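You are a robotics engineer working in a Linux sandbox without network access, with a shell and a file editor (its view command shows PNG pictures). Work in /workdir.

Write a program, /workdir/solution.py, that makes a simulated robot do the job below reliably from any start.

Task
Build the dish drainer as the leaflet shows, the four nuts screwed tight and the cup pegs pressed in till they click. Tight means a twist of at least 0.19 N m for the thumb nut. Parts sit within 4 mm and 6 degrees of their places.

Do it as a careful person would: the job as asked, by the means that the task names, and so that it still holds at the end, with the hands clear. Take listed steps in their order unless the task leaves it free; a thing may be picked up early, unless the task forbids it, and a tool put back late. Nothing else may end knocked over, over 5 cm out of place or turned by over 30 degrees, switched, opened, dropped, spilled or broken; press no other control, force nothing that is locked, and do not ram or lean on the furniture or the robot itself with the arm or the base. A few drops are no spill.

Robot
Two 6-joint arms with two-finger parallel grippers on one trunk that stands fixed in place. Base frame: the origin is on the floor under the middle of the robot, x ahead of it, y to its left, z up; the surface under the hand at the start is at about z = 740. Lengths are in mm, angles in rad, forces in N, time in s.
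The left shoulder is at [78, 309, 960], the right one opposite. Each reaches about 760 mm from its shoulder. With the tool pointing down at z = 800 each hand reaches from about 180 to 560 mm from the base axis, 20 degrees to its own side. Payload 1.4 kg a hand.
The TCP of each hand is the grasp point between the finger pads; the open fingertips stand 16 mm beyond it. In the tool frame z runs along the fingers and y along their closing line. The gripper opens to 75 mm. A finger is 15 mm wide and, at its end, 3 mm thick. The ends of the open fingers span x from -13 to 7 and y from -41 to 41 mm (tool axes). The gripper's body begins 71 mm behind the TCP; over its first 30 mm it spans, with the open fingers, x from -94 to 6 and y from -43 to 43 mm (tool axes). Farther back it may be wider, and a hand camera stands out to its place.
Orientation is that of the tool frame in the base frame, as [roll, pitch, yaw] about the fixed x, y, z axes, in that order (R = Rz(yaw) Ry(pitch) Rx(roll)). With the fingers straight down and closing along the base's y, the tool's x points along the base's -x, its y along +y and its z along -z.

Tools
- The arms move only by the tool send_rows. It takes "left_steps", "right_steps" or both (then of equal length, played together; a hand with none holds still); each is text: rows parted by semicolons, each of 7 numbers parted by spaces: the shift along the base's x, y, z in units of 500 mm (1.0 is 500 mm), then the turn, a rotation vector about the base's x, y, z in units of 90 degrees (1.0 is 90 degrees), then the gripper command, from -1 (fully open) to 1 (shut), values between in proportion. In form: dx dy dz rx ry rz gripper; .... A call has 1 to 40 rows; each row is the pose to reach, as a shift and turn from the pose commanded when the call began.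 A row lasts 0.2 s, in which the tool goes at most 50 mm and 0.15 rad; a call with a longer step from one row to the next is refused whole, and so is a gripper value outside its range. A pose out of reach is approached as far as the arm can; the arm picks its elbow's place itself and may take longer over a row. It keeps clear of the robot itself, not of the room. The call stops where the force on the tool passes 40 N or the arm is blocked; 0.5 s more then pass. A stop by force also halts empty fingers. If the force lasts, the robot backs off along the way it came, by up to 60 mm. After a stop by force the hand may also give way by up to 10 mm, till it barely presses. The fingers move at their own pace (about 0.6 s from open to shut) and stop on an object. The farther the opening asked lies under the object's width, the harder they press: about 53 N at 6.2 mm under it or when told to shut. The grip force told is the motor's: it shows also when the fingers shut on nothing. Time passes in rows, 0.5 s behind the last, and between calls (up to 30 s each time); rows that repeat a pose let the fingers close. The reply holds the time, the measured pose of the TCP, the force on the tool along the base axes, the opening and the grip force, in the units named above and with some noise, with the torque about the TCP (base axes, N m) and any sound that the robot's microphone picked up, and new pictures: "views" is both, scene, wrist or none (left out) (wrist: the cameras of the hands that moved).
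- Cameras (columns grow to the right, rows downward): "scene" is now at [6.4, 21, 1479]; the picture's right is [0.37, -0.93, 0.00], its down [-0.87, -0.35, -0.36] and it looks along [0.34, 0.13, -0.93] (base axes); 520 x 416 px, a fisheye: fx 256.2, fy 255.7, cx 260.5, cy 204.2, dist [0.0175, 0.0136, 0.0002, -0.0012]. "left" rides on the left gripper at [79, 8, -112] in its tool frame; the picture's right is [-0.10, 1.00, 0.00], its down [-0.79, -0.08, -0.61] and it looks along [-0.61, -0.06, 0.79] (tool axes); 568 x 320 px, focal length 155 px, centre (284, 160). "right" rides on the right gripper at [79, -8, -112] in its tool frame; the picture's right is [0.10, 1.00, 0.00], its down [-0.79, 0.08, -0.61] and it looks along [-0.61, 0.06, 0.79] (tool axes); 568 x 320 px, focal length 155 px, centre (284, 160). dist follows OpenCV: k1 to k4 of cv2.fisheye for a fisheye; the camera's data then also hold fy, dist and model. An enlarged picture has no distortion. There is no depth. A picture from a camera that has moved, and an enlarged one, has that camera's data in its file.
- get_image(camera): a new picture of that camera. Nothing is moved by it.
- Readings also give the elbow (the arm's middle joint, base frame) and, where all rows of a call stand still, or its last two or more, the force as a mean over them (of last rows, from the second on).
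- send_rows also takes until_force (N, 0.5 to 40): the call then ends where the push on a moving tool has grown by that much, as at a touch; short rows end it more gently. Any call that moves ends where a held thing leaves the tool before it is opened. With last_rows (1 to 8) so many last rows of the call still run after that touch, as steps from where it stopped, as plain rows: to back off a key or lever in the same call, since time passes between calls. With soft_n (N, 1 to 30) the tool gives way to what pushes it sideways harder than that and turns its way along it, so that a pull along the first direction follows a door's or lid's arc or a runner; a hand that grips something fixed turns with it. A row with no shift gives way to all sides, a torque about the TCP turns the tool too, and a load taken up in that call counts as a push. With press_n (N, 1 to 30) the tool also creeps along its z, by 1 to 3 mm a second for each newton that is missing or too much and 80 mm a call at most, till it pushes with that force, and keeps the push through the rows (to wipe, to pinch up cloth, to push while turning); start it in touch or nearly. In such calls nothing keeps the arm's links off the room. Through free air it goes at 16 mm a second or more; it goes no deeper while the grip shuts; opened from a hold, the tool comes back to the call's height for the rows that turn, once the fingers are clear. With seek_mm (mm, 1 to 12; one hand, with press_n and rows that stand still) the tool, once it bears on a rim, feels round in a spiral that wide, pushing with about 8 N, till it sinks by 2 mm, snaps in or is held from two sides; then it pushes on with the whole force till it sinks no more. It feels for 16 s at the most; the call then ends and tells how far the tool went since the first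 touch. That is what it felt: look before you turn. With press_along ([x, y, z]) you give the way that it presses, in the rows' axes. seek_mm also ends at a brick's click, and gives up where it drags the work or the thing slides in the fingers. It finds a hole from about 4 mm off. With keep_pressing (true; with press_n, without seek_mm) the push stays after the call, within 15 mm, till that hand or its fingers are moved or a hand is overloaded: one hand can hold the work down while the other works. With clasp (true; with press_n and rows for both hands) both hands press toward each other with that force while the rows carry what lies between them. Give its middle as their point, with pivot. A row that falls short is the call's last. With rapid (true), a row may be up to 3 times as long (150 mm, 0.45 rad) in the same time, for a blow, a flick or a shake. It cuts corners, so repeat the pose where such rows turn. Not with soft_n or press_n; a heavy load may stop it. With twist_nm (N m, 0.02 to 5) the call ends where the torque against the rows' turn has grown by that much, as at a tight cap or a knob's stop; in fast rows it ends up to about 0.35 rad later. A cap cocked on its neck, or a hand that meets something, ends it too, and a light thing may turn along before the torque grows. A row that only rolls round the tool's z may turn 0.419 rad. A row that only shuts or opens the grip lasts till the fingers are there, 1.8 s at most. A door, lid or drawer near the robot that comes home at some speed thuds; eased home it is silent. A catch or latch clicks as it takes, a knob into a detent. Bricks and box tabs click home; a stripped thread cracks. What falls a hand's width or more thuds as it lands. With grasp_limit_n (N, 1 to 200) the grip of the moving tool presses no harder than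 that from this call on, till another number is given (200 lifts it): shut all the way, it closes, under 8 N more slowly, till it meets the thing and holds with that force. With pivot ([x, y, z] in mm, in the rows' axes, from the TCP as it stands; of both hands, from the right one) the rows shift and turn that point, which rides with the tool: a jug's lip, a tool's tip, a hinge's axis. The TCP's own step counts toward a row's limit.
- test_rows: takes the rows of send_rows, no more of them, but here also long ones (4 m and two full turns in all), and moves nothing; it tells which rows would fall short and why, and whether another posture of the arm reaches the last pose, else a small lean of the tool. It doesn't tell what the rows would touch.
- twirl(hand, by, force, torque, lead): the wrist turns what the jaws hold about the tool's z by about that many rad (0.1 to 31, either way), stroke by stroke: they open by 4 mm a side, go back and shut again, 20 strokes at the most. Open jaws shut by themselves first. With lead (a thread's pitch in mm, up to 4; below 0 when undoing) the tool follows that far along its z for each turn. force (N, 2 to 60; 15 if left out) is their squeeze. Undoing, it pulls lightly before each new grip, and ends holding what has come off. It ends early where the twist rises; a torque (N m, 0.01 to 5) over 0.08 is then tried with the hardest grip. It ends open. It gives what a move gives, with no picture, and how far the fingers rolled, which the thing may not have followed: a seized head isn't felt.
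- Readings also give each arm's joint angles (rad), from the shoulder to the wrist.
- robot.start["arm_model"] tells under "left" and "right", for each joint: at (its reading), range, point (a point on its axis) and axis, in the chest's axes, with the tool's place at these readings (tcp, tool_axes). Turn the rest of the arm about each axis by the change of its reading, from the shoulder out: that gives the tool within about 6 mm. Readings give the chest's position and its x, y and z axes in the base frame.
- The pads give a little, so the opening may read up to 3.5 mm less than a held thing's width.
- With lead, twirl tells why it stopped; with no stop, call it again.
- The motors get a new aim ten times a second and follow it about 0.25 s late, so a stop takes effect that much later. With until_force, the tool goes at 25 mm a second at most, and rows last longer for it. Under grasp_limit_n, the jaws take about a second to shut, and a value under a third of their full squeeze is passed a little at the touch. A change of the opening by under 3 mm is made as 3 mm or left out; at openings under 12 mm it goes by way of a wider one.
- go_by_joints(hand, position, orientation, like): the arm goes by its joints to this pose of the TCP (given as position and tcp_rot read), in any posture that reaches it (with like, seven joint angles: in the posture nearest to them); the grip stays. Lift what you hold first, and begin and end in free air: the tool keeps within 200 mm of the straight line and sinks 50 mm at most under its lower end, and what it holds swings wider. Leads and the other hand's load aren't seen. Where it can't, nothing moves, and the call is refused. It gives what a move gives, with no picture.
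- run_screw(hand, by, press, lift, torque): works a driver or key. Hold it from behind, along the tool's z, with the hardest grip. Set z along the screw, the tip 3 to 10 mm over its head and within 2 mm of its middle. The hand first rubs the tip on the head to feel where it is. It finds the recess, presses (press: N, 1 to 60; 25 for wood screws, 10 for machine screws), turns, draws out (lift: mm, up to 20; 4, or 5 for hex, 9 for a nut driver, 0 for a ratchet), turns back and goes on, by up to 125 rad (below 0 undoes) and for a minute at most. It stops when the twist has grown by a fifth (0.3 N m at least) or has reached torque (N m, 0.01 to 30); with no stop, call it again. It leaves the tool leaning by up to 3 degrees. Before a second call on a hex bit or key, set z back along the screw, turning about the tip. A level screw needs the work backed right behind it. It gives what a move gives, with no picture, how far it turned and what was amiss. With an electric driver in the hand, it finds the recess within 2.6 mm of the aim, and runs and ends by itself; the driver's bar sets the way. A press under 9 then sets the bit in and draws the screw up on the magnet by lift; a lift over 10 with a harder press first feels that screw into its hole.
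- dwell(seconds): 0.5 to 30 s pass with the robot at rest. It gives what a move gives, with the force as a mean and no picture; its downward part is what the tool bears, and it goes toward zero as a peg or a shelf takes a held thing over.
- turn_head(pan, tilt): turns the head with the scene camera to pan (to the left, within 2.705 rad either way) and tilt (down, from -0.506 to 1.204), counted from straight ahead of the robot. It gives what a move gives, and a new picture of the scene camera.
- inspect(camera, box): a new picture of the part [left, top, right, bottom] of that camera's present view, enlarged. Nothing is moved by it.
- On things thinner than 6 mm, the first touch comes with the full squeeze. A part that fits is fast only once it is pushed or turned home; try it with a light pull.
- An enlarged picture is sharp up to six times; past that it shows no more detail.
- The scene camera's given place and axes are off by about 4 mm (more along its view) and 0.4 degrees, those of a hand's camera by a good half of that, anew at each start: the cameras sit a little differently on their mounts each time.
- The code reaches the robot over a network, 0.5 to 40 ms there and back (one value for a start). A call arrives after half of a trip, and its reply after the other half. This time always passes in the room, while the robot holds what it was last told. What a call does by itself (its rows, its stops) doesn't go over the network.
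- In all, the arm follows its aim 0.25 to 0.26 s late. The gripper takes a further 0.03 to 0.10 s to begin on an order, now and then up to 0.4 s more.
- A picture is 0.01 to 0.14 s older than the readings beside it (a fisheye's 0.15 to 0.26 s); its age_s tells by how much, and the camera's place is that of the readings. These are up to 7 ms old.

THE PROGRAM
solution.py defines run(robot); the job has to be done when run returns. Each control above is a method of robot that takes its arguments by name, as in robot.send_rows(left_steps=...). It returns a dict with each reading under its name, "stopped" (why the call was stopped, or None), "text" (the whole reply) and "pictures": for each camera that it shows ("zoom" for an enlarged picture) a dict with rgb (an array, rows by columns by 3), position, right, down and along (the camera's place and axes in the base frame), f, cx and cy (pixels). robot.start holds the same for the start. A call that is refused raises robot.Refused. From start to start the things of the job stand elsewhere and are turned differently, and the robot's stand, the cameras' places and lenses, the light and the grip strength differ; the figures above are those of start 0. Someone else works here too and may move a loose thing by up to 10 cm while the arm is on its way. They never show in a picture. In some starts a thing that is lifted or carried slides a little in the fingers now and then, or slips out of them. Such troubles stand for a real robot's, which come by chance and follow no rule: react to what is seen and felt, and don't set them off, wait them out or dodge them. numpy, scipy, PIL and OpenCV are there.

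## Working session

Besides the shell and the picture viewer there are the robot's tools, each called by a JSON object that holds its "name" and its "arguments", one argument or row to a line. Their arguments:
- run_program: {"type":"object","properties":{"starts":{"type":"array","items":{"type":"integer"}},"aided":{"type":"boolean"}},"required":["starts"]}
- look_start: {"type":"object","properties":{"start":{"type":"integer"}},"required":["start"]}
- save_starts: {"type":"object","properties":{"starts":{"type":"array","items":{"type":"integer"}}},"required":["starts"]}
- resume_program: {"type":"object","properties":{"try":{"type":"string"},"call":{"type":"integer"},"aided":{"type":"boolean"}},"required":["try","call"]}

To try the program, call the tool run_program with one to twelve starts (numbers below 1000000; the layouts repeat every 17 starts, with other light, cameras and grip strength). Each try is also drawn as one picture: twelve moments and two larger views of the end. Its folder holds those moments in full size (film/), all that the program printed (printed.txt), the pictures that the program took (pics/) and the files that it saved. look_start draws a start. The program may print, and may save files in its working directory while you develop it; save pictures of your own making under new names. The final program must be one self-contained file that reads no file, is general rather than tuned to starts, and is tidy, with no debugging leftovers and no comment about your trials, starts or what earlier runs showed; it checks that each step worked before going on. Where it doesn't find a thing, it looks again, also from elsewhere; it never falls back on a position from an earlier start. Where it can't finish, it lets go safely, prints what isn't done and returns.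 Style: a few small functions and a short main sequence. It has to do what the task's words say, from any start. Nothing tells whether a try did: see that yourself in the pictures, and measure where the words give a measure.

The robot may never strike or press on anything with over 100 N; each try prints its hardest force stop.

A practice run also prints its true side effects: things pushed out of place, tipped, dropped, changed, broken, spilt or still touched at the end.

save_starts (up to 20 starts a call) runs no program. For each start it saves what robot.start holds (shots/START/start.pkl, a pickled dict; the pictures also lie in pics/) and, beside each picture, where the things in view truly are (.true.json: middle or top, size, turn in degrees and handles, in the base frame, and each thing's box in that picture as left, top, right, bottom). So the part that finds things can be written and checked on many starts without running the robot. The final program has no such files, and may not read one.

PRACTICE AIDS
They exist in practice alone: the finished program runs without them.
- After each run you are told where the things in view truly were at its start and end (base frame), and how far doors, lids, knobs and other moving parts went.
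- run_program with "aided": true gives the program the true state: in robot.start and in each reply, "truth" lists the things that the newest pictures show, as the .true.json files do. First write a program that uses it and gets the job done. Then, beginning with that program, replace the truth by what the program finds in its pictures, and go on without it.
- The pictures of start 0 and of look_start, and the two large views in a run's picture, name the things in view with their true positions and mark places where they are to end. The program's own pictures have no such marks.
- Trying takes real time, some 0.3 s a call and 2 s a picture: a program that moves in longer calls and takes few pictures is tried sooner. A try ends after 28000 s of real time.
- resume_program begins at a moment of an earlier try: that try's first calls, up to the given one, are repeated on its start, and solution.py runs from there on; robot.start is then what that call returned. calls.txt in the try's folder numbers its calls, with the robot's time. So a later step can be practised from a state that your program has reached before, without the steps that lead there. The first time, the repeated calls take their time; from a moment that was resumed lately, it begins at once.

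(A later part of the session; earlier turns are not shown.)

```bash
cd /workdir && ls && wc -l src/*.py && cat src/a_geom.py src/b_shapes.py
```

```text
arm0.py
arm1.py
ba.py
bak_041
dbg.sh
debug.txt
dev.py
dev2.py
dev3.py
dry.py
dryall.sh
exp1.py
exp10.py
exp11.py
exp12.py
exp2.py
exp20.py
exp21.py
exp22.py
exp3.py
exp4.py
exp5.py
exp6.py
exp7.py
exp8.py
exp9.py
kin.py
lib.py
meas.py
mk.sh
mont.py
pics
runs
sh.py
shots
solution.py
src
start0
sub.py
t1.py
t10.py
t11.py
t12.py
t13.py
t14.py
t15.py
t16.py
t17.py
t2.py
t20.py
t21.py
t22.py
t23.py
t24.py
t25.py
t3.py
t4.py
t5.py
t6.py
t7.py
t8.py
t9.py
v
x1.py
  158 src/a_geom.py
  151 src/b_shapes.py
  250 src/c_vision.py
  172 src/d_hand.py
  157 src/e_survey.py
  254 src/f_plan.py
  155 src/g_world.py
  326 src/h_skills.py
  120 src/i_main.py
 1743 total
import collections
import functools
import heapq
import itertools
import re

import cv2
import numpy as np
from scipy import ndimage
from scipy.spatial import ConvexHull
from scipy.spatial.transform import Rotation

TABLE_Z = 740.0
UP = np.array([0.0, 0.0, 1.0])
SIDE = {"left": 1, "right": -1}


class Trouble(Exception):
    """A step did not work out."""


# ---------------------------------------------------------------- poses

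def frame(position=(0, 0, 0), rotation=None):
    T = np.eye(4)
    T[:3, 3] = position
    if rotation is not None:
        T[:3, :3] = rotation
    return T


def rot(vector):
    return Rotation.from_rotvec(vector).as_matrix()


def rotvec(matrix):
    return Rotation.from_matrix(matrix[:3, :3]).as_rotvec()


def rx(a):
    c, s = np.cos(a), np.sin(a)
    return np.array([[1, 0, 0], [0, c, -s], [0, s, c]])


def ry(a):
    c, s = np.cos(a), np.sin(a)
    return np.array([[c, 0, s], [0, 1, 0], [-s, 0, c]])


def rz(a):
    c, s = np.cos(a), np.sin(a)
    return np.array([[c, -s, 0], [s, c, 0], [0, 0, 1]])


def inv(T):
    return frame(-T[:3, :3].T @ T[:3, 3], T[:3, :3].T)


def apply(T, points):
    return np.asarray(points, float) @ T[:3, :3].T + T[:3, 3]


def shifted(T, shift):
    return frame(shift) @ T


def raised(T, height):
    return shifted(T, (0, 0, height))


def turned(T, vector, about):
    R = rot(vector)
    return frame(about + R @ (T[:3, 3] - about), R @ T[:3, :3])


def nudged(T, step):
    """T moved by six numbers along and about its own axes."""
    return T @ frame(step[:3], rot(step[3:]))


def gap(A, B):
    """The six numbers that nudge A to B."""
    D = inv(A) @ B
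    return np.r_[D[:3, 3], rotvec(D)]


def on_table(x, y, yaw=0.0):
    return frame((x, y, TABLE_Z), rz(yaw))


def yaw_of(T):
    return np.arctan2(T[1, 0], T[0, 0])


def norm(v):
    return np.linalg.norm(v, axis=-1)


def unit(v):
    return v / np.maximum(norm(v), 1e-9)[..., None]


def wrap(a, period=2 * np.pi):
    return (a + period / 2) % period - period / 2


# ---------------------------------------------------------------- arm kinematics

UPPER_ARM, FOREARM, FOREARM_BEND = 264.0, np.hypot(245, 60), np.arctan2(60, 245)
WRIST_DROP, WRIST_TO_TCP = 74.0, np.array([44.0, 0.0, 166.3])
JOINT_RANGE = np.array([[-2.58, 3.01], [-1.53, 2.05], [0.035, 3.05], [-1.535, 1.535], [0.035, 3.1], [-2.059, 2.059]])
DOWN = np.diag([-1.0, 1.0, -1.0])


def shoulder(hand):
    return np.array([60.0, 300.0 * SIDE[hand], 960.0])


def chain(hand, q):
    """A point on each joint's axis, the axes, and the tool's pose."""
    s, quarter = SIDE[hand], np.pi / 2
    R1 = rz(-s * q[0])
    R2 = R1 @ ry(q[1])
    R3 = R2 @ ry(q[2] - quarter)
    R4 = R3 @ ry(q[3] - quarter)
    R5 = R4 @ rx(s * (q[4] - quarter))
    R6 = R5 @ rz(s * q[5]) @ DOWN
    points = np.cumsum([shoulder(hand), R1[:, 0] * 20, R2[:, 2] * UPPER_ARM, R3 @ (245, 0, 60),
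                        -R4[:, 2] * WRIST_DROP, np.zeros(3)], axis=0)
    axes = np.array([-s * UP, R1[:, 1], R1[:, 1], R1[:, 1], s * R4[:, 0], s * R5[:, 2]])
    return points, axes, frame(points[5] + R6 @ WRIST_TO_TCP, R6)


def joints_for(hand, T):
    """The joint angles, elbow up, that give one or many poses of the tool; not numbers where it is too far."""
    s = SIDE[hand]
    x, y, z = np.moveaxis(T[..., :3, 3] - T[..., :3, :3] @ WRIST_TO_TCP - shoulder(hand), -1, 0)
    heading, M = np.arctan2(y, x), T[..., :3, :3] @ DOWN
    cos, sin = np.cos(heading)[..., None], np.sin(heading)[..., None]
    ahead, aside = cos * M[..., 0, :] + sin * M[..., 1, :], cos * M[..., 1, :] - sin * M[..., 0, :]
    pitch, roll = np.arctan2(ahead[..., 2], M[..., 2, 2]), -np.arcsin(np.clip(aside[..., 2], -1, 1))
    r, z = np.hypot(x, y) - 20 + WRIST_DROP * np.sin(pitch), z + WRIST_DROP * np.cos(pitch)
    c = (r * r + z * z - UPPER_ARM ** 2 - FOREARM ** 2) / (2 * UPPER_ARM * FOREARM)
    bend = np.arccos(np.where(abs(c) < 1, c, np.nan))
    lift = np.arctan2(r, z) - np.arctan2(FOREARM * np.sin(bend), UPPER_ARM + FOREARM * c)
    elbow = bend + FOREARM_BEND
    return np.stack([-s * heading, lift, elbow, pitch - lift - elbow + np.pi, s * roll + np.pi / 2,
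                     s * np.arctan2(aside[..., 0], aside[..., 1])], -1)


def strain(q, margin=0.08):
    """A cost for coming near a joint's limit or a straight elbow; infinite beyond them."""
    room, bend = np.minimum(q - JOINT_RANGE[:, 0], JOINT_RANGE[:, 1] - q), q[..., 2] - FOREARM_BEND
    cost = 10 * (np.maximum(0.3 - room, 0) ** 2).sum(-1) + 5 * np.maximum(0.85 - bend, 0) ** 2
    cost += 30 * np.maximum(0.55 - bend, 0) ** 2
    return np.where((room.min(-1) > margin) & (bend > 0.22 + margin), cost, np.inf)


# ---------------------------------------------------------------- shapes of the kit (mm, foot at z = 0)

COLOURS = {"table": (165, 152, 128), "tray": (60, 68, 77), "wood": (160, 118, 66), "hole": (38, 26, 14),
           "pit": (22, 25, 28), "teal": (30, 135, 122), "white": (180, 176, 172), "steel": (150, 145, 142),
           "black": (30, 30, 30), "robot": (55, 53, 52), "shade": (112, 108, 100)}
PAINT = {name: i for i, name in enumerate(COLOURS)}


class Solid:
    """A convex piece of a part. Its outline is matched in pictures if it is traced."""

    def __init__(self, points, paint, traced=True, bulk=True):
        self.paint, self.traced, self.bulk = PAINT[paint], traced, bulk
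        hull = ConvexHull(np.asarray(points, float))
        self.planes, face = np.unique(hull.equations.round(4) + 0.0, axis=0, return_inverse=True)
        face = face.ravel()
        edges = [(*np.delete(hull.simplices[i], k), face[i], face[j]) for i, others in enumerate(hull.neighbors)
                 for k, j in enumerate(others) if i < j and face[i] != face[j]]
        edges = np.array(edges)
        self.ends, self.faces = hull.points[edges[:, :2]], edges[:, 2:]
        self.corners = hull.points[hull.vertices]
        self.centre = (self.corners.min(0) + self.corners.max(0)) / 2
        self.radius = norm(self.corners - self.centre).max()


def corners(x, y, z):
    return np.array(list(itertools.product(x, y, z)), float)


def lathe(x, y, profile, sides=24):
    """Points of a round body about an upright axis, from (radius, height) pairs."""
    a = np.arange(sides) * 2 * np.pi / sides
    grow = 2 / (1 + np.cos(np.pi / sides))
    return np.vstack([np.c_[x + grow * r * np.cos(a), y + grow * r * np.sin(a), np.full(sides, z)] for r, z in profile])


def spot(x, y, z, radius, paint="hole", traced=True):
    """The mouth of a hole."""
    return Solid(lathe(x, y, [(radius, z - 0.02), (radius, z + 0.02)], 16 if radius < 10 else 36), paint, traced, bulk=False)


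def rod(a, b, radius, sides=12):
    a, b = np.array(a, float), np.array(b, float)
    axis = unit(b - a)
    u = unit(np.cross(axis, (1, 0, 0) if abs(axis[0]) < 0.9 else (0, 1, 0)))
    ring = lathe(0, 0, [(radius, 0)], sides) @ np.array([u, np.cross(axis, u), axis])
    return np.vstack([a + ring, b + ring])


def rounded_box(x, y, z, r):
    steps = [(0, 1, 1), (0.3, 0.3, 1)]
    cuts = {p for step in steps for p in itertools.permutations(step)}
    return np.vstack([corners(*[(lo + r * c, hi - r * c) for (lo, hi), c in zip((x, y, z), cut)]) for cut in cuts])


FLOOR, RIM_TOP, STUD_TOP, SOCKET_TOP, RING_TOP = 8.8, 16.0, 40.3, 24.0, 18.0
RAIL_Y, STUD_X = (78.0, -2.0), 125.0
SOCKETS = [(-110.0, -66.0), (-45.0, -66.0), (20.0, -66.0)]
RING = (100.0, -66.0)
HOOP_X = [-85.0, -51.0, -17.0, 17.0, 51.0, 85.0]
RAIL_HEIGHT, THREAD, HOOP_SPAN = 20.0, 6.2, 80.0
HOLDER_TOP, PEG_HOLDER_TOP = 34.0, 20.0


def base_shape():
    solids = [Solid(corners((-150, 150), (-110, 110), (0, FLOOR)), "tray", False)]
    for s in (-1, 1):
        solids.append(Solid(corners((-150, 150), (s * 106, s * 110), (0, RIM_TOP)), "tray"))
        solids.append(Solid(corners((s * 146, s * 150), (-110, 110), (0, RIM_TOP)), "tray"))
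        for y in RAIL_Y:
            solids.append(Solid(lathe(s * STUD_X, y, [(3, FLOOR), (3, 28)], 12), "tray", False))
            solids.append(Solid(lathe(s * STUD_X, y, [(3, 28), (3, STUD_TOP - 1), (2, STUD_TOP)], 16), "steel"))
    for x, y in SOCKETS:
        solids += [Solid(lathe(x, y, [(11, FLOOR), (11, SOCKET_TOP - 1)]), "tray", False), spot(x, y, SOCKET_TOP - 1, 6.3, "pit")]
    return solids + [Solid(lathe(*RING, [(33, FLOOR), (33, RING_TOP)]), "tray", False)]


def rail_shape():
    holes = [spot(x, 0, z, 3.4) for x in [-STUD_X, STUD_X] + HOOP_X for z in (0, RAIL_HEIGHT)]
    return [Solid(corners((-140, 140), (-12, 12), (0, RAIL_HEIGHT)), "wood")] + holes


def nut_shape():
    return [Solid(lathe(0, 0, [(12.2, 0), (12.7, 0.6), (12.7, 13.4), (12.2, 14)]), "black")]


def hoop_shape(height, paint):
    solids, wire = [Solid(rounded_box((-6, 6), (-27.6, 27.6), (height - 13, height), 2), paint)], height - 6.5
    for s in (-1, 1):
        y = s * HOOP_SPAN / 2
        bend = [(0, y, wire - 10), (0, y - s * 3, wire - 3), (0, y - s * 10, wire), (0, y - s * 13, wire)]
        solids.append(Solid(rod((0, y, 0), bend[0], 2.5), "steel"))
        solids += [Solid(rod(a, b, 2.5, 6), "steel", False) for a, b in zip(bend, bend[1:])]
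    return solids


def peg_shape():
    return [Solid(lathe(0, 0, [(6, 0), (6, 14)]), "wood"), Solid(lathe(0, 0, [(8, 14), (8, 85)]), "wood"),
            Solid(lathe(0, 0, [(8.3, 85), (8.3, 95.5), (4.6, 99.3)]), "teal")]


def pot_shape():
    return [Solid(lathe(0, 0, [(28, 0), (28, 80)], 36), "white"), spot(0, 0, 80, 25.5, "shade")]


def divider_shape():
    return [Solid(lathe(0, 0, [(23.4, 0), (23.4, 3.7)], 32), "teal"),
            Solid(corners((-20.6, 20.6), (-1.3, 1.3), (3, 73.5)), "teal"),
            Solid(rounded_box((-10.6, 10.6), (-5.7, 5.7), (73.5, 99), 2), "teal")]


def hoop_holder_shape():
    holes = [spot(42 * (i - 2.5), s * HOOP_SPAN / 2, HOLDER_TOP, 3.4, traced=False) for i in range(6) for s in (-1, 1)]
    return [Solid(corners((-125, 125), (-55, 55), (0, HOLDER_TOP)), "wood")] + holes


def peg_holder_shape():
    return [Solid(corners((-80, 80), (-30, 30), (0, PEG_HOLDER_TOP)), "wood")]


def finger_shape(s):
    """One finger, in the tool frame, with its pad at y = 0."""
    sections = [((-3.6, 3.2), 1.5, 16), ((-7, 6), 2.5, 14.8), ((-27, 5.3), 7.6, -11), ((-48.5, 6.3), 24.5, -53),
                ((-40, 5), 12, -22), ((-94, 6), 20, -42), ((-94, 6), 24, -58)]
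    cuts = [corners(x, (0, s * thick), (z,)) for x, thick, z in sections]
    return [Solid(np.vstack(cuts[:3]), "robot"), Solid(np.vstack(cuts[2:4]), "robot"), Solid(np.vstack(cuts[4:]), "robot", False)]


def palm_shape():
    """The gripper's body, the wrist behind it and the camera on its rod."""
    return [Solid(corners((-94, 6), (-48, 48), (-85, -55)), "robot", False),
            Solid(lathe(-44, 0, [(32, -200), (32, -85)], 12), "robot", False),
            Solid(corners((-44, 80), (-12, 12), (-128, -118)), "robot", False),
            Solid(corners((0, 26), (-22, 22), (-13, 13)) @ ry(0.91).T + (80, 0, -113), "robot", False)]


def trunk_shape():
    """The plate that carries the arms, and the arms' feet."""
    feet = [Solid(lathe(*shoulder(hand)[:2], [(50, 840), (50, 990)], 12), "robot", False) for hand in SIDE]
    return feet + [Solid(corners((-200, 165), (-450, 450), (785, 840)), "robot", False)]


SHAPES = {"base": base_shape(), "rail": rail_shape(), "nut": nut_shape(), "tall hoop": hoop_shape(121, "teal"),
          "low hoop": hoop_shape(86, "white"), "peg": peg_shape(), "pot": pot_shape(), "divider": divider_shape(),
          "hoop holder": hoop_holder_shape(), "peg holder": peg_holder_shape(),
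          "trunk": trunk_shape(),
          "finger+": finger_shape(1), "finger-": finger_shape(-1), "palm": palm_shape()}
ROUND = ("nut", "peg", "pot")
UPRIGHT = np.eye(4)
```

```bash
cd /workdir && cat src/c_vision.py src/d_hand.py
```

```text
# ---------------------------------------------------------------- matching the shapes to pictures

class Body:
    """Something with a pose: on its own, or riding on a parent."""

    def __init__(self, kind, local, parent=None):
        self.kind, self.solids = kind, SHAPES.get(kind, [])
        self.local, self.parent = local, parent

    @property
    def pose(self):
        return self.local if self.parent is None else self.parent.pose @ self.local

    @property
    def place(self):
        return self.pose[:3, 3]

    def put(self, pose, parent=None):
        self.local, self.parent = (pose if parent is None else inv(parent.pose) @ pose), parent

    def rides_on(self, other):
        return self is other or (self.parent is not None and self.parent.rides_on(other))


def camera_pose(picture):
    axes = np.column_stack([picture["right"], picture["down"], picture["along"]])
    return frame(picture["position"], Rotation.from_matrix(axes).as_matrix())


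TINT = np.array([[1 / 3, 1 / 3, 1 / 3], [1.5, 0, -1.5], [-1, 2, -1]])


def tint(rgb):
    """Log brightness and two hue measures, weighted so that shadows count for little."""
    return np.log(np.asarray(rgb, np.float32) + 12) @ TINT.T.astype(np.float32)


PAINT_TINT = tint(list(COLOURS.values()))


class View:
    """A pinhole picture and the body that stands for its camera."""

    def __init__(self, picture, camera):
        self.camera, self.rgb = camera, picture["rgb"]
        self.f, self.centre = picture["f"], np.array([picture["cx"], picture["cy"]]) - 0.5
        self.size = np.array(self.rgb.shape[1::-1])
        self.smooth = cv2.GaussianBlur(self.rgb.astype(np.float32), (0, 0), 0.7)

    def project(self, points):
        p = apply(inv(self.camera.pose), points)
        return self.centre + self.f * p[..., :2] / np.maximum(p[..., 2:], 1e-3), p[..., 2]

    def rays(self, pixels):
        xy = (np.asarray(pixels, float) - self.centre) / self.f
        return unit(np.concatenate([xy, np.ones_like(xy[..., :1])], -1)) @ self.camera.pose[:3, :3].T

    def at_height(self, pixels, z):
        d, o = self.rays(pixels), self.camera.place
        return o + d * (z - o[2]) / d[..., 2:]

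    def holds(self, pixels, margin=2):
        return ((pixels > margin) & (pixels < self.size - 1 - margin)).all(-1)

    def sample(self, pixels):
        p = pixels.astype(np.float32)
        return cv2.remap(self.smooth, p[..., 0], p[..., 1], cv2.INTER_LINEAR, borderMode=cv2.BORDER_REPLICATE)


def cast(bodies, origin, rays):
    """Distance and paint of the first thing that each ray meets."""
    depth, paint = np.full(len(rays), 1e5), np.full(len(rays), PAINT["table"])
    for body in bodies:
        T = inv(body.pose)
        o, d = apply(T, origin), rays @ T[:3, :3].T
        for solid in body.solids:
            v = solid.centre - o
            near = np.nonzero(v @ v - (d @ v) ** 2 < solid.radius ** 2)[0]
            if not len(near):
                continue
            rate = d[near] @ solid.planes[:, :3].T + 1e-12
            t = -(solid.planes[:, :3] @ o + solid.planes[:, 3]) / rate
            enter, leave = np.where(rate < 0, t, -1e9).max(1), np.where(rate > 0, t, 1e9).min(1)
            hit = (enter < leave) & (enter > 0) & (enter < depth[near])
            depth[near[hit]], paint[near[hit]] = enter[hit], solid.paint
    return depth, paint


def outline(body, view, spacing):
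    """Points along the outlines of a body's solids, about spacing pixels apart, with the way the outline runs."""
    T = body.pose
    eye = apply(inv(T), view.camera.place)
    ends, paints = [np.zeros((0, 2, 3))], []
    for solid in body.solids:
        if solid.traced:
            front = (solid.planes[:, :3] @ eye + solid.planes[:, 3] > 0)[solid.faces]
            e = solid.ends[front[:, 0] != front[:, 1]]
            wrong_way = np.cross(e[:, 1] - e[:, 0], e[:, 0] - eye) @ (solid.centre - eye) > 0
            e[wrong_way] = e[wrong_way, ::-1]
            ends.append(e)
            paints += [solid.paint] * len(e)
    ends = np.concatenate(ends)
    run = ends[:, 1] - ends[:, 0]
    length = np.cumsum(np.r_[0, norm(run) * view.f / norm(ends.mean(1) - eye) / spacing])
    marks = np.arange(0.5, length[-1])
    i = np.searchsorted(length, marks) - 1
    points = ends[i, 0] + run[i] * ((marks - length[i]) / np.diff(length)[i])[:, None]
    return apply(T, points), unit(run[i]) @ T[:3, :3].T, np.array(paints, int)[i]


class Edges:
    """The stretches of a body's outline that a view should show, and the change of colour across each."""

    def __init__(self, body, view, scene, spacing=4.0):
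        self.body, self.view = body, view
        points, run, paint = outline(body, view, spacing)
        pixels, depth = view.project(points)
        keep = (depth > 20) & view.holds(pixels)
        points, run, paint, pixels = points[keep], run[keep], paint[keep], pixels[keep]
        across = unit(view.project(points + 0.2 * run)[0] - pixels)[:, ::-1] * (1, -1)
        eye = view.camera.place
        depth, seen = cast(scene, eye, view.rays(np.vstack([pixels + k * across for k in (-0.5, 0.5, 2.5)])))
        depth, seen, distance = depth.reshape(3, -1), seen.reshape(3, -1), norm(points - eye)
        keep = ((seen[0] == paint) & (seen[1] != paint) & (seen[1] == seen[2]) & (depth[0] > distance - 12)
                & (depth[1] > distance - 2.5 * distance / view.f - 1))
        change = PAINT_TINT[seen[1]] - PAINT_TINT[paint]
        keep &= norm(change) > 0.3
        self.points, self.across, self.change = apply(inv(body.pose), points[keep]), across[keep], change[keep]
        self.per_mm = view.f / distance[keep]

    def pixels(self):
        return self.view.project(apply(self.body.pose, self.points))[0]

    def responses(self, reach):
        """How well the picture shows the expected change of colour, at offsets across the outline."""
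        offsets = np.arange(-reach - 2, reach + 2.5)
        self.start = self.pixels()
        self.colours = self.view.sample(self.start[:, None] + offsets[:, None] * self.across[:, None])
        tints = tint(self.colours)
        step = tints[:, 2:] - tints[:, :-2]
        along = np.einsum("nkc,nc->nk", step, unit(self.change))
        return along * np.clip(along / (norm(step) + 1e-3), 0, 1) / norm(self.change)[:, None]

    def match(self, reach):
        """Finds the picture's edge near each point, to a fraction of a pixel."""
        if not len(self.points):
            self.found, self.good = np.zeros((0, 2)), np.zeros(0, bool)
            return
        response = self.responses(reach)
        inner, rows = response[:, 1:-1], np.arange(len(response))
        peak = (inner >= response[:, :-2]) & (inner >= response[:, 2:])
        score = np.where(peak, np.minimum(inner, 0.5), 0) / (1 + (np.arange(-reach, reach + 1) / (reach + 1)) ** 2)
        k = score.argmax(1)
        near = self.colours[rows[:, None], k[:, None] + np.arange(5)]
        rise = np.maximum(np.einsum("nkc,nc->nk", np.diff(near, axis=1), unit(near[:, 4] - near[:, 0])), 0) ** 2
        offset = k - reach + rise @ np.arange(-1.5, 2) / (rise.sum(1) + 1e-6)
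        self.found, self.good = self.start + offset[:, None] * self.across, score[rows, k] > 0.1

    def misses(self):
        return ((self.found - self.pixels()) * self.across).sum(1)

    def slopes(self, body):
        """How the points move across the outline, in pixels, when a body is nudged."""
        sign = self.body.rides_on(body) - self.view.camera.rides_on(body)
        if not sign:
            return np.zeros((len(self.points), 6))
        world, C, B = apply(self.body.pose, self.points), self.view.camera.pose, body.pose
        p = apply(inv(C), world)
        push = np.c_[self.across, -(self.across * p[:, :2]).sum(1) / p[:, 2]] * (self.view.f / p[:, 2:])
        push = sign * push @ C[:3, :3].T @ B[:3, :3]
        return np.c_[push, np.cross(apply(inv(B), world), push)]


def best_nudge(view, traced, body, steps, scene, blur=1.5, spacing=4.0):
    """Moves a body by that one of the steps which lays the outlines best on the view's edges. Returns its score."""
    edges = [Edges(b, view, scene, spacing) for b in traced]
    count = sum(len(e.points) for e in edges)
    if count < 6:
        return 0.0
    tints = cv2.GaussianBlur(tint(view.rgb), (0, 0), blur)
    slope = np.concatenate(np.gradient(tints, axis=(1, 0)), axis=2) * 2.5 * blur
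    steps = np.asarray(steps, float)
    moves = np.tile(np.eye(4), (len(steps), 1, 1))
    moves[:, :3, :3], moves[:, :3, 3] = rot(steps[:, 3:]), steps[:, :3]
    moves = body.pose @ moves @ inv(body.pose)
    to_camera = inv(view.camera.pose) @ (np.linalg.inv(moves) if view.camera.rides_on(body) else moves)
    score = np.zeros(len(steps))
    for e in edges:
        points = apply(e.body.pose, e.points)
        p = points @ to_camera[:, :3, :3].transpose(0, 2, 1) + to_camera[:, None, :3, 3]
        pixels = view.centre + view.f * p[..., :2] / np.maximum(p[..., 2:], 1)
        u, v = np.moveaxis(np.clip(pixels.round(), 0, view.size - 1).astype(int), -1, 0)
        want = (e.across[:, :, None] * e.change[:, None] / norm(e.change)[:, None, None] ** 2).reshape(-1, 6)
        score += (np.clip(np.einsum("snk,nk->sn", slope[v, u], want), -0.2, 0.6) * view.holds(pixels)).sum(1)
    score *= 1 - 0.04 * norm(steps / (abs(steps).max(0) + 1e-9))
    body.local = nudged(body.local, steps[score.argmax()])
    return score.max() / count / 0.6


def lattice(*spans):
    """Steps on a grid: for each of the six numbers (reach, count), or 0."""
    return np.array(list(itertools.product(*[np.linspace(-s[0], s[0], s[1]) if s else [0.0] for s in spans])))


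def loose(body, *spreads):
    """Says how far (mm and rad, in its own axes) a body may lie from where it is now believed to be."""
    return body, body.local, np.ravel(spreads)


def fit(views, traced, slack, scene, reaches=(6, 3, 2), spacing=4.0):
    """Moves the loose bodies in slack till the outlines of the traced bodies lie on the edges in the views.
    Each outline may also be a little too wide or narrow. Returns the share of each that was found,
    and how firmly the pictures fix the first loose body."""
    free, believed, spreads = zip(*slack)
    stiffness = 1 / np.maximum(np.concatenate([*spreads, [0.25] * len(traced)]), 1e-6) ** 2
    for reach in reaches:
        edges = [Edges(body, view, scene, spacing) for view in views for body in traced]
        spans = [round(reach * np.sqrt(max(e.per_mm.sum() / (len(e.points) + 1), 1))) for e in edges]
        for e, span in zip(edges, spans):
            e.match(span)
        spans = np.repeat(spans, [len(e.points) for e in edges])
        good = np.concatenate([e.good for e in edges])
        rough = np.concatenate([0.5 + 0.15 * e.per_mm for e in edges])
        for width in np.maximum(spans * np.array([[0.6], [0.4], [0.25], [0.15]]), rough):
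            miss = np.concatenate([e.misses() for e in edges])
            J = np.vstack([np.column_stack([e.slopes(b) for b in free] + [e.per_mm * (e.body is b) for b in traced])
                           for e in edges])
            weighted = J.T * (good * 0.12 / rough ** 2 / (1 + (miss / width) ** 2) ** 2)
            pull = np.concatenate([gap(body.local, T) for body, T in zip(free, believed)] + [np.zeros(len(traced))])
            step = np.linalg.solve(weighted @ J + np.diag(stiffness), weighted @ miss + stiffness * pull)
            for body, part in zip(free, step[:-len(traced)].reshape(-1, 6)):
                body.local = nudged(body.local, part)
    share = {}
    for body in traced:
        hits = np.concatenate([e.good & (abs(e.misses()) < 1 + 0.5 * e.per_mm) for e in edges if e.body is body])
        share[body] = hits.sum() / max(len(hits), 8)
    return share, (weighted @ J)[:6, :6]


def lengthwise(view, rail, scene):
    """How far along its length a rail lies from where it is believed to be. Its holes are too alike to tell."""
    x, shifts = np.arange(-250, 251, 4), np.arange(-108, 109, 4)
    pixels, depth = view.project(apply(rail.pose, corners(x, (-6, 6), [RAIL_HEIGHT])))
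    others = cast([body for body in scene if body is not rail], view.camera.place, view.rays(pixels))[1]
    shown = view.holds(pixels) & (depth > 20) & ~np.isin(others, (PAINT["robot"], PAINT["wood"]))
    warmth, x = tint(view.sample(pixels[None]))[0, shown, 1], np.repeat(x, 2)[shown]
    wood = warmth > np.percentile(np.r_[0, warmth], 80) - 0.45
    return shifts[((abs(x - shifts[:, None]) < 140) @ (wood - 0.5) - abs(shifts) / 20).argmax()]


# ---------------------------------------------------------------- one arm with its gripper and camera

FULL_OPENING, THINNEST = 75.0, 8.0
TOOL_TO_WRIST = frame(-WRIST_TO_TCP)
PAD = np.array([-1.5, 0, 9])
PLAY = np.array([1.0, 1.0, 1.0, 0.009, 0.009, 0.009])
JOINT_STIFFNESS = np.array([400e3, 400e3, 400e3, 10e3, 10e3, 10e3])
UNKNOWN_ARM = np.array([7.0, 7.0, 7.0, 0.06, 0.06, 0.05])


def tool_pose(point, heading=0.0, tilt=0.0):
    """Fingers down at a point, the camera looking toward the heading, the tips leaning that way by the tilt."""
    return frame(point, rz(heading) @ ry(-tilt) @ DOWN)


def eased(count):
    u = np.arange(1, count + 1) / count
    return 0.3 * u + 0.7 * (u - np.sin(2 * np.pi * u) / (2 * np.pi))


class Hand:
    """Poses given to its methods are true ones; the joints' zero errors and play lie between them and the readings."""

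    def __init__(self, robot, name):
        self.robot, self.name = robot, name
        self.zero, self.shift, self.play = np.zeros(6), np.zeros(3), np.eye(4)
        self.sightings, self.errand, self.origin = [], None, None
        self.wrist = Body("wrist", np.eye(4))
        self.tool = Body("palm", inv(TOOL_TO_WRIST), self.wrist)
        self.fingers = [Body(kind, np.eye(4), self.tool) for kind in ("finger+", "finger-")]
        self.pinch = Body("pinch", frame(PAD), self.tool)
        self.bodies, self.held, self.grip, self.snapped = [self.tool] + self.fingers, None, -1.0, False
        self.note(robot.start)
        self.aim = self.read
        self.camera = Body("camera", inv(self.read) @ camera_pose(robot.start["pictures"][name]), self.tool)

    def note(self, reply):
        """Takes in the readings of a reply."""
        self.reply, key = reply, self.name + "_"
        self.snapped |= bool(re.search("heard:.*(snap|click)", reply["text"]))
        self.read = frame(reply[key + "position"], Rotation.from_euler("xyz", reply[key + "tcp_rot"]).as_matrix())
        self.opening, self.force = reply[key + "opening"], np.array(reply[key + "contact_force"])
        self.joints = self.joints_near(self.read, np.delete(reply[key + "joint angles"], 2))
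        self.wrist.local = self.true_pose(self.joints) @ self.play @ TOOL_TO_WRIST
        for finger, s in zip(self.fingers, (1, -1)):
            finger.local = frame((0, s * max(self.opening, 0) / 2, 0))
        return reply

    def joints_near(self, T, otherwise):
        q = joints_for(self.name, T)
        return q if abs(q - otherwise).max() < 0.05 else otherwise

    def true_pose(self, joints):
        return shifted(chain(self.name, joints + self.zero)[2], self.shift)

    def joints_to(self, T):
        return joints_for(self.name, shifted(T, -self.shift)) - self.zero

    def reading_at(self, T):
        """What the arm would read with the tool truly at T."""
        q = self.joints_to(T @ inv(self.play))
        if np.isnan(q).any():
            raise Trouble(f"the {self.name} hand cannot reach {T[:3, 3].round()}")
        return chain(self.name, q)[2]

    @property
    def pose(self):
        return self.tool.pose

    def send(self, aims, **options):
        for i in range(0, len(aims), 40):
            rows = [np.r_[(T[:3, 3] - self.aim[:3, 3]) / 500, rotvec(T @ inv(self.aim)) / (np.pi / 2), self.grip]
                    for T in aims[i:i + 40]]
            text = ";".join(" ".join(f"{v:.6f}" for v in row) for row in rows)
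            try:
                reply = self.note(self.robot.send_rows(**{self.name + "_steps": text}, **options))
            except self.robot.Refused as refusal:
                raise Trouble(f"a move was refused: {refusal}")
            self.aim = self.read if reply["stopped"] else aims[i:i + 40][-1]
            if self.held and self.opening < THINNEST:
                raise Trouble(f"the {self.held.kind} is not in the {self.name} hand")
            if reply["stopped"]:
                break
        return reply

    def glide(self, at, pace, hold=1, **options):
        """Follows the aims at(u), u from 0 to 1, at no more than pace mm a row."""
        marks = [at(u) for u in np.linspace(0, 1, 9)]
        steps = np.array([gap(A, B) for A, B in zip(marks, marks[1:])])
        count = int(8 * 1.7 * max(norm(steps[:, :3]).max() / pace, norm(steps[:, 3:]).max() / min(0.12, pace / 200))) + 1
        return self.send([at(u) for u in eased(count)] + [marks[-1]] * hold, **options)

    def swing(self, route, pace=40):
        """Goes through a list of joint postures."""
        self.play = np.eye(4)
        for goal in route:
            start = self.joints_near(self.aim, self.joints)
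            reply = self.glide(lambda u: chain(self.name, start + u * (goal - start))[2], pace, hold=0)
            if reply["stopped"]:
                raise Trouble(f"the {self.name} arm was stopped: {reply['stopped']}")

    def slide(self, aim, pace=20, **options):
        """Moves the aim in a straight line."""
        start, step = self.aim, gap(self.aim, aim)
        return self.glide(lambda u: nudged(start, u * step), pace, **options)

    def go(self, T, pace=20, **options):
        return self.slide(self.reading_at(T), pace, **options)

    def settle(self, T, point=None, within=0.3, tries=4):
        """Goes to T and takes out what the joints' friction leaves, till a point that rides with the tool is in place."""
        goal = self.reading_at(T)
        point = np.zeros(3) if point is None else apply(inv(T), point)
        self.slide(goal if norm(goal[:3, 3] - self.read[:3, 3]) > 3 else self.aim @ inv(self.read) @ goal, 10)
        for _ in range(tries):
            miss = apply(goal, point) - apply(self.read, point)
            if norm(miss * (1, 1, 0.5)) < within:
                break
            self.send([shifted(self.aim, 0.8 * miss)])

    def push(self, force):
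        """Bends the soft joints so that the pads push with that force, and with no other."""
        points, axes, T = chain(self.name, self.joints)
        torques = np.cross(axes, apply(T, PAD) - points) @ force
        return self.slide(chain(self.name, self.joints + torques / JOINT_STIFFNESS)[2], 6, hold=2)

    def set_opening(self, width, **options):
        self.grip = float(np.clip(1 - 2 * width / FULL_OPENING, -1, 1))
        return self.send([self.aim] * 2, **options)

    def view(self):
        reply = self.send([self.aim], views="wrist")
        return View(reply["pictures"][self.name], self.camera)

    def keep_play(self):
        """Keeps what a picture has shown about the tool's pose for the next small moves."""
        self.play = inv(self.true_pose(self.joints)) @ self.pose

    def learn(self, information):
        """Refits the joints' zero errors with one more sighting: the tool's pose now, known to that information."""
        noise = np.linalg.inv(information + 1e-6 * np.eye(6)) + np.diag(PLAY ** 2)
        self.sightings.append((self.joints, self.wrist.pose, np.linalg.inv(noise)))
        prior = np.diag(1 / np.array([0.02, 0.02, 0.02, 0.06, 0.04, 0.04, 4, 4, 1.5]) ** 2)
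        for _ in range(3):
            H, g = prior.copy(), -prior @ np.r_[self.zero, self.shift]
            for q, seen, weight in self.sightings:
                points, axes, T = chain(self.name, q + self.zero)
                W = shifted(T, self.shift) @ TOOL_TO_WRIST
                R = W[:3, :3]
                J = np.block([[R.T @ np.cross(axes, points[5] - points).T, R.T], [R.T @ axes.T, np.zeros((3, 3))]])
                miss = gap(W, seen)
                weight = weight / (1 + miss @ weight @ miss / 30)
                H, g = H + J.T @ weight @ J, g + J.T @ weight @ miss
            step = np.linalg.solve(H, g)
            self.zero, self.shift = self.zero + step[:6], self.shift + step[6:]
        self.play = np.eye(4)
        self.note(self.reply)


def enlarge(robot, name, view, points, margin=6.0):
    """An enlarged view around some points; None if they lie outside the view."""
    pixels, depth = view.project(np.reshape(points, (-1, 3)))
    pixels = pixels[(depth > 20) & view.holds(pixels, 0)]
    if not len(pixels):
        return None
    low, high = pixels.min(0) - margin, pixels.max(0) + margin
    half = view.size / 2 * np.clip(((high - low) / view.size).max(), 1 / 6, 1)
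    middle = np.clip((low + high) / 2, half, view.size - half)
    box = [int(v) for v in np.r_[middle - half, middle + half]]
    return View(robot.inspect(camera=name, box=box)["pictures"]["zoom"], view.camera)
```

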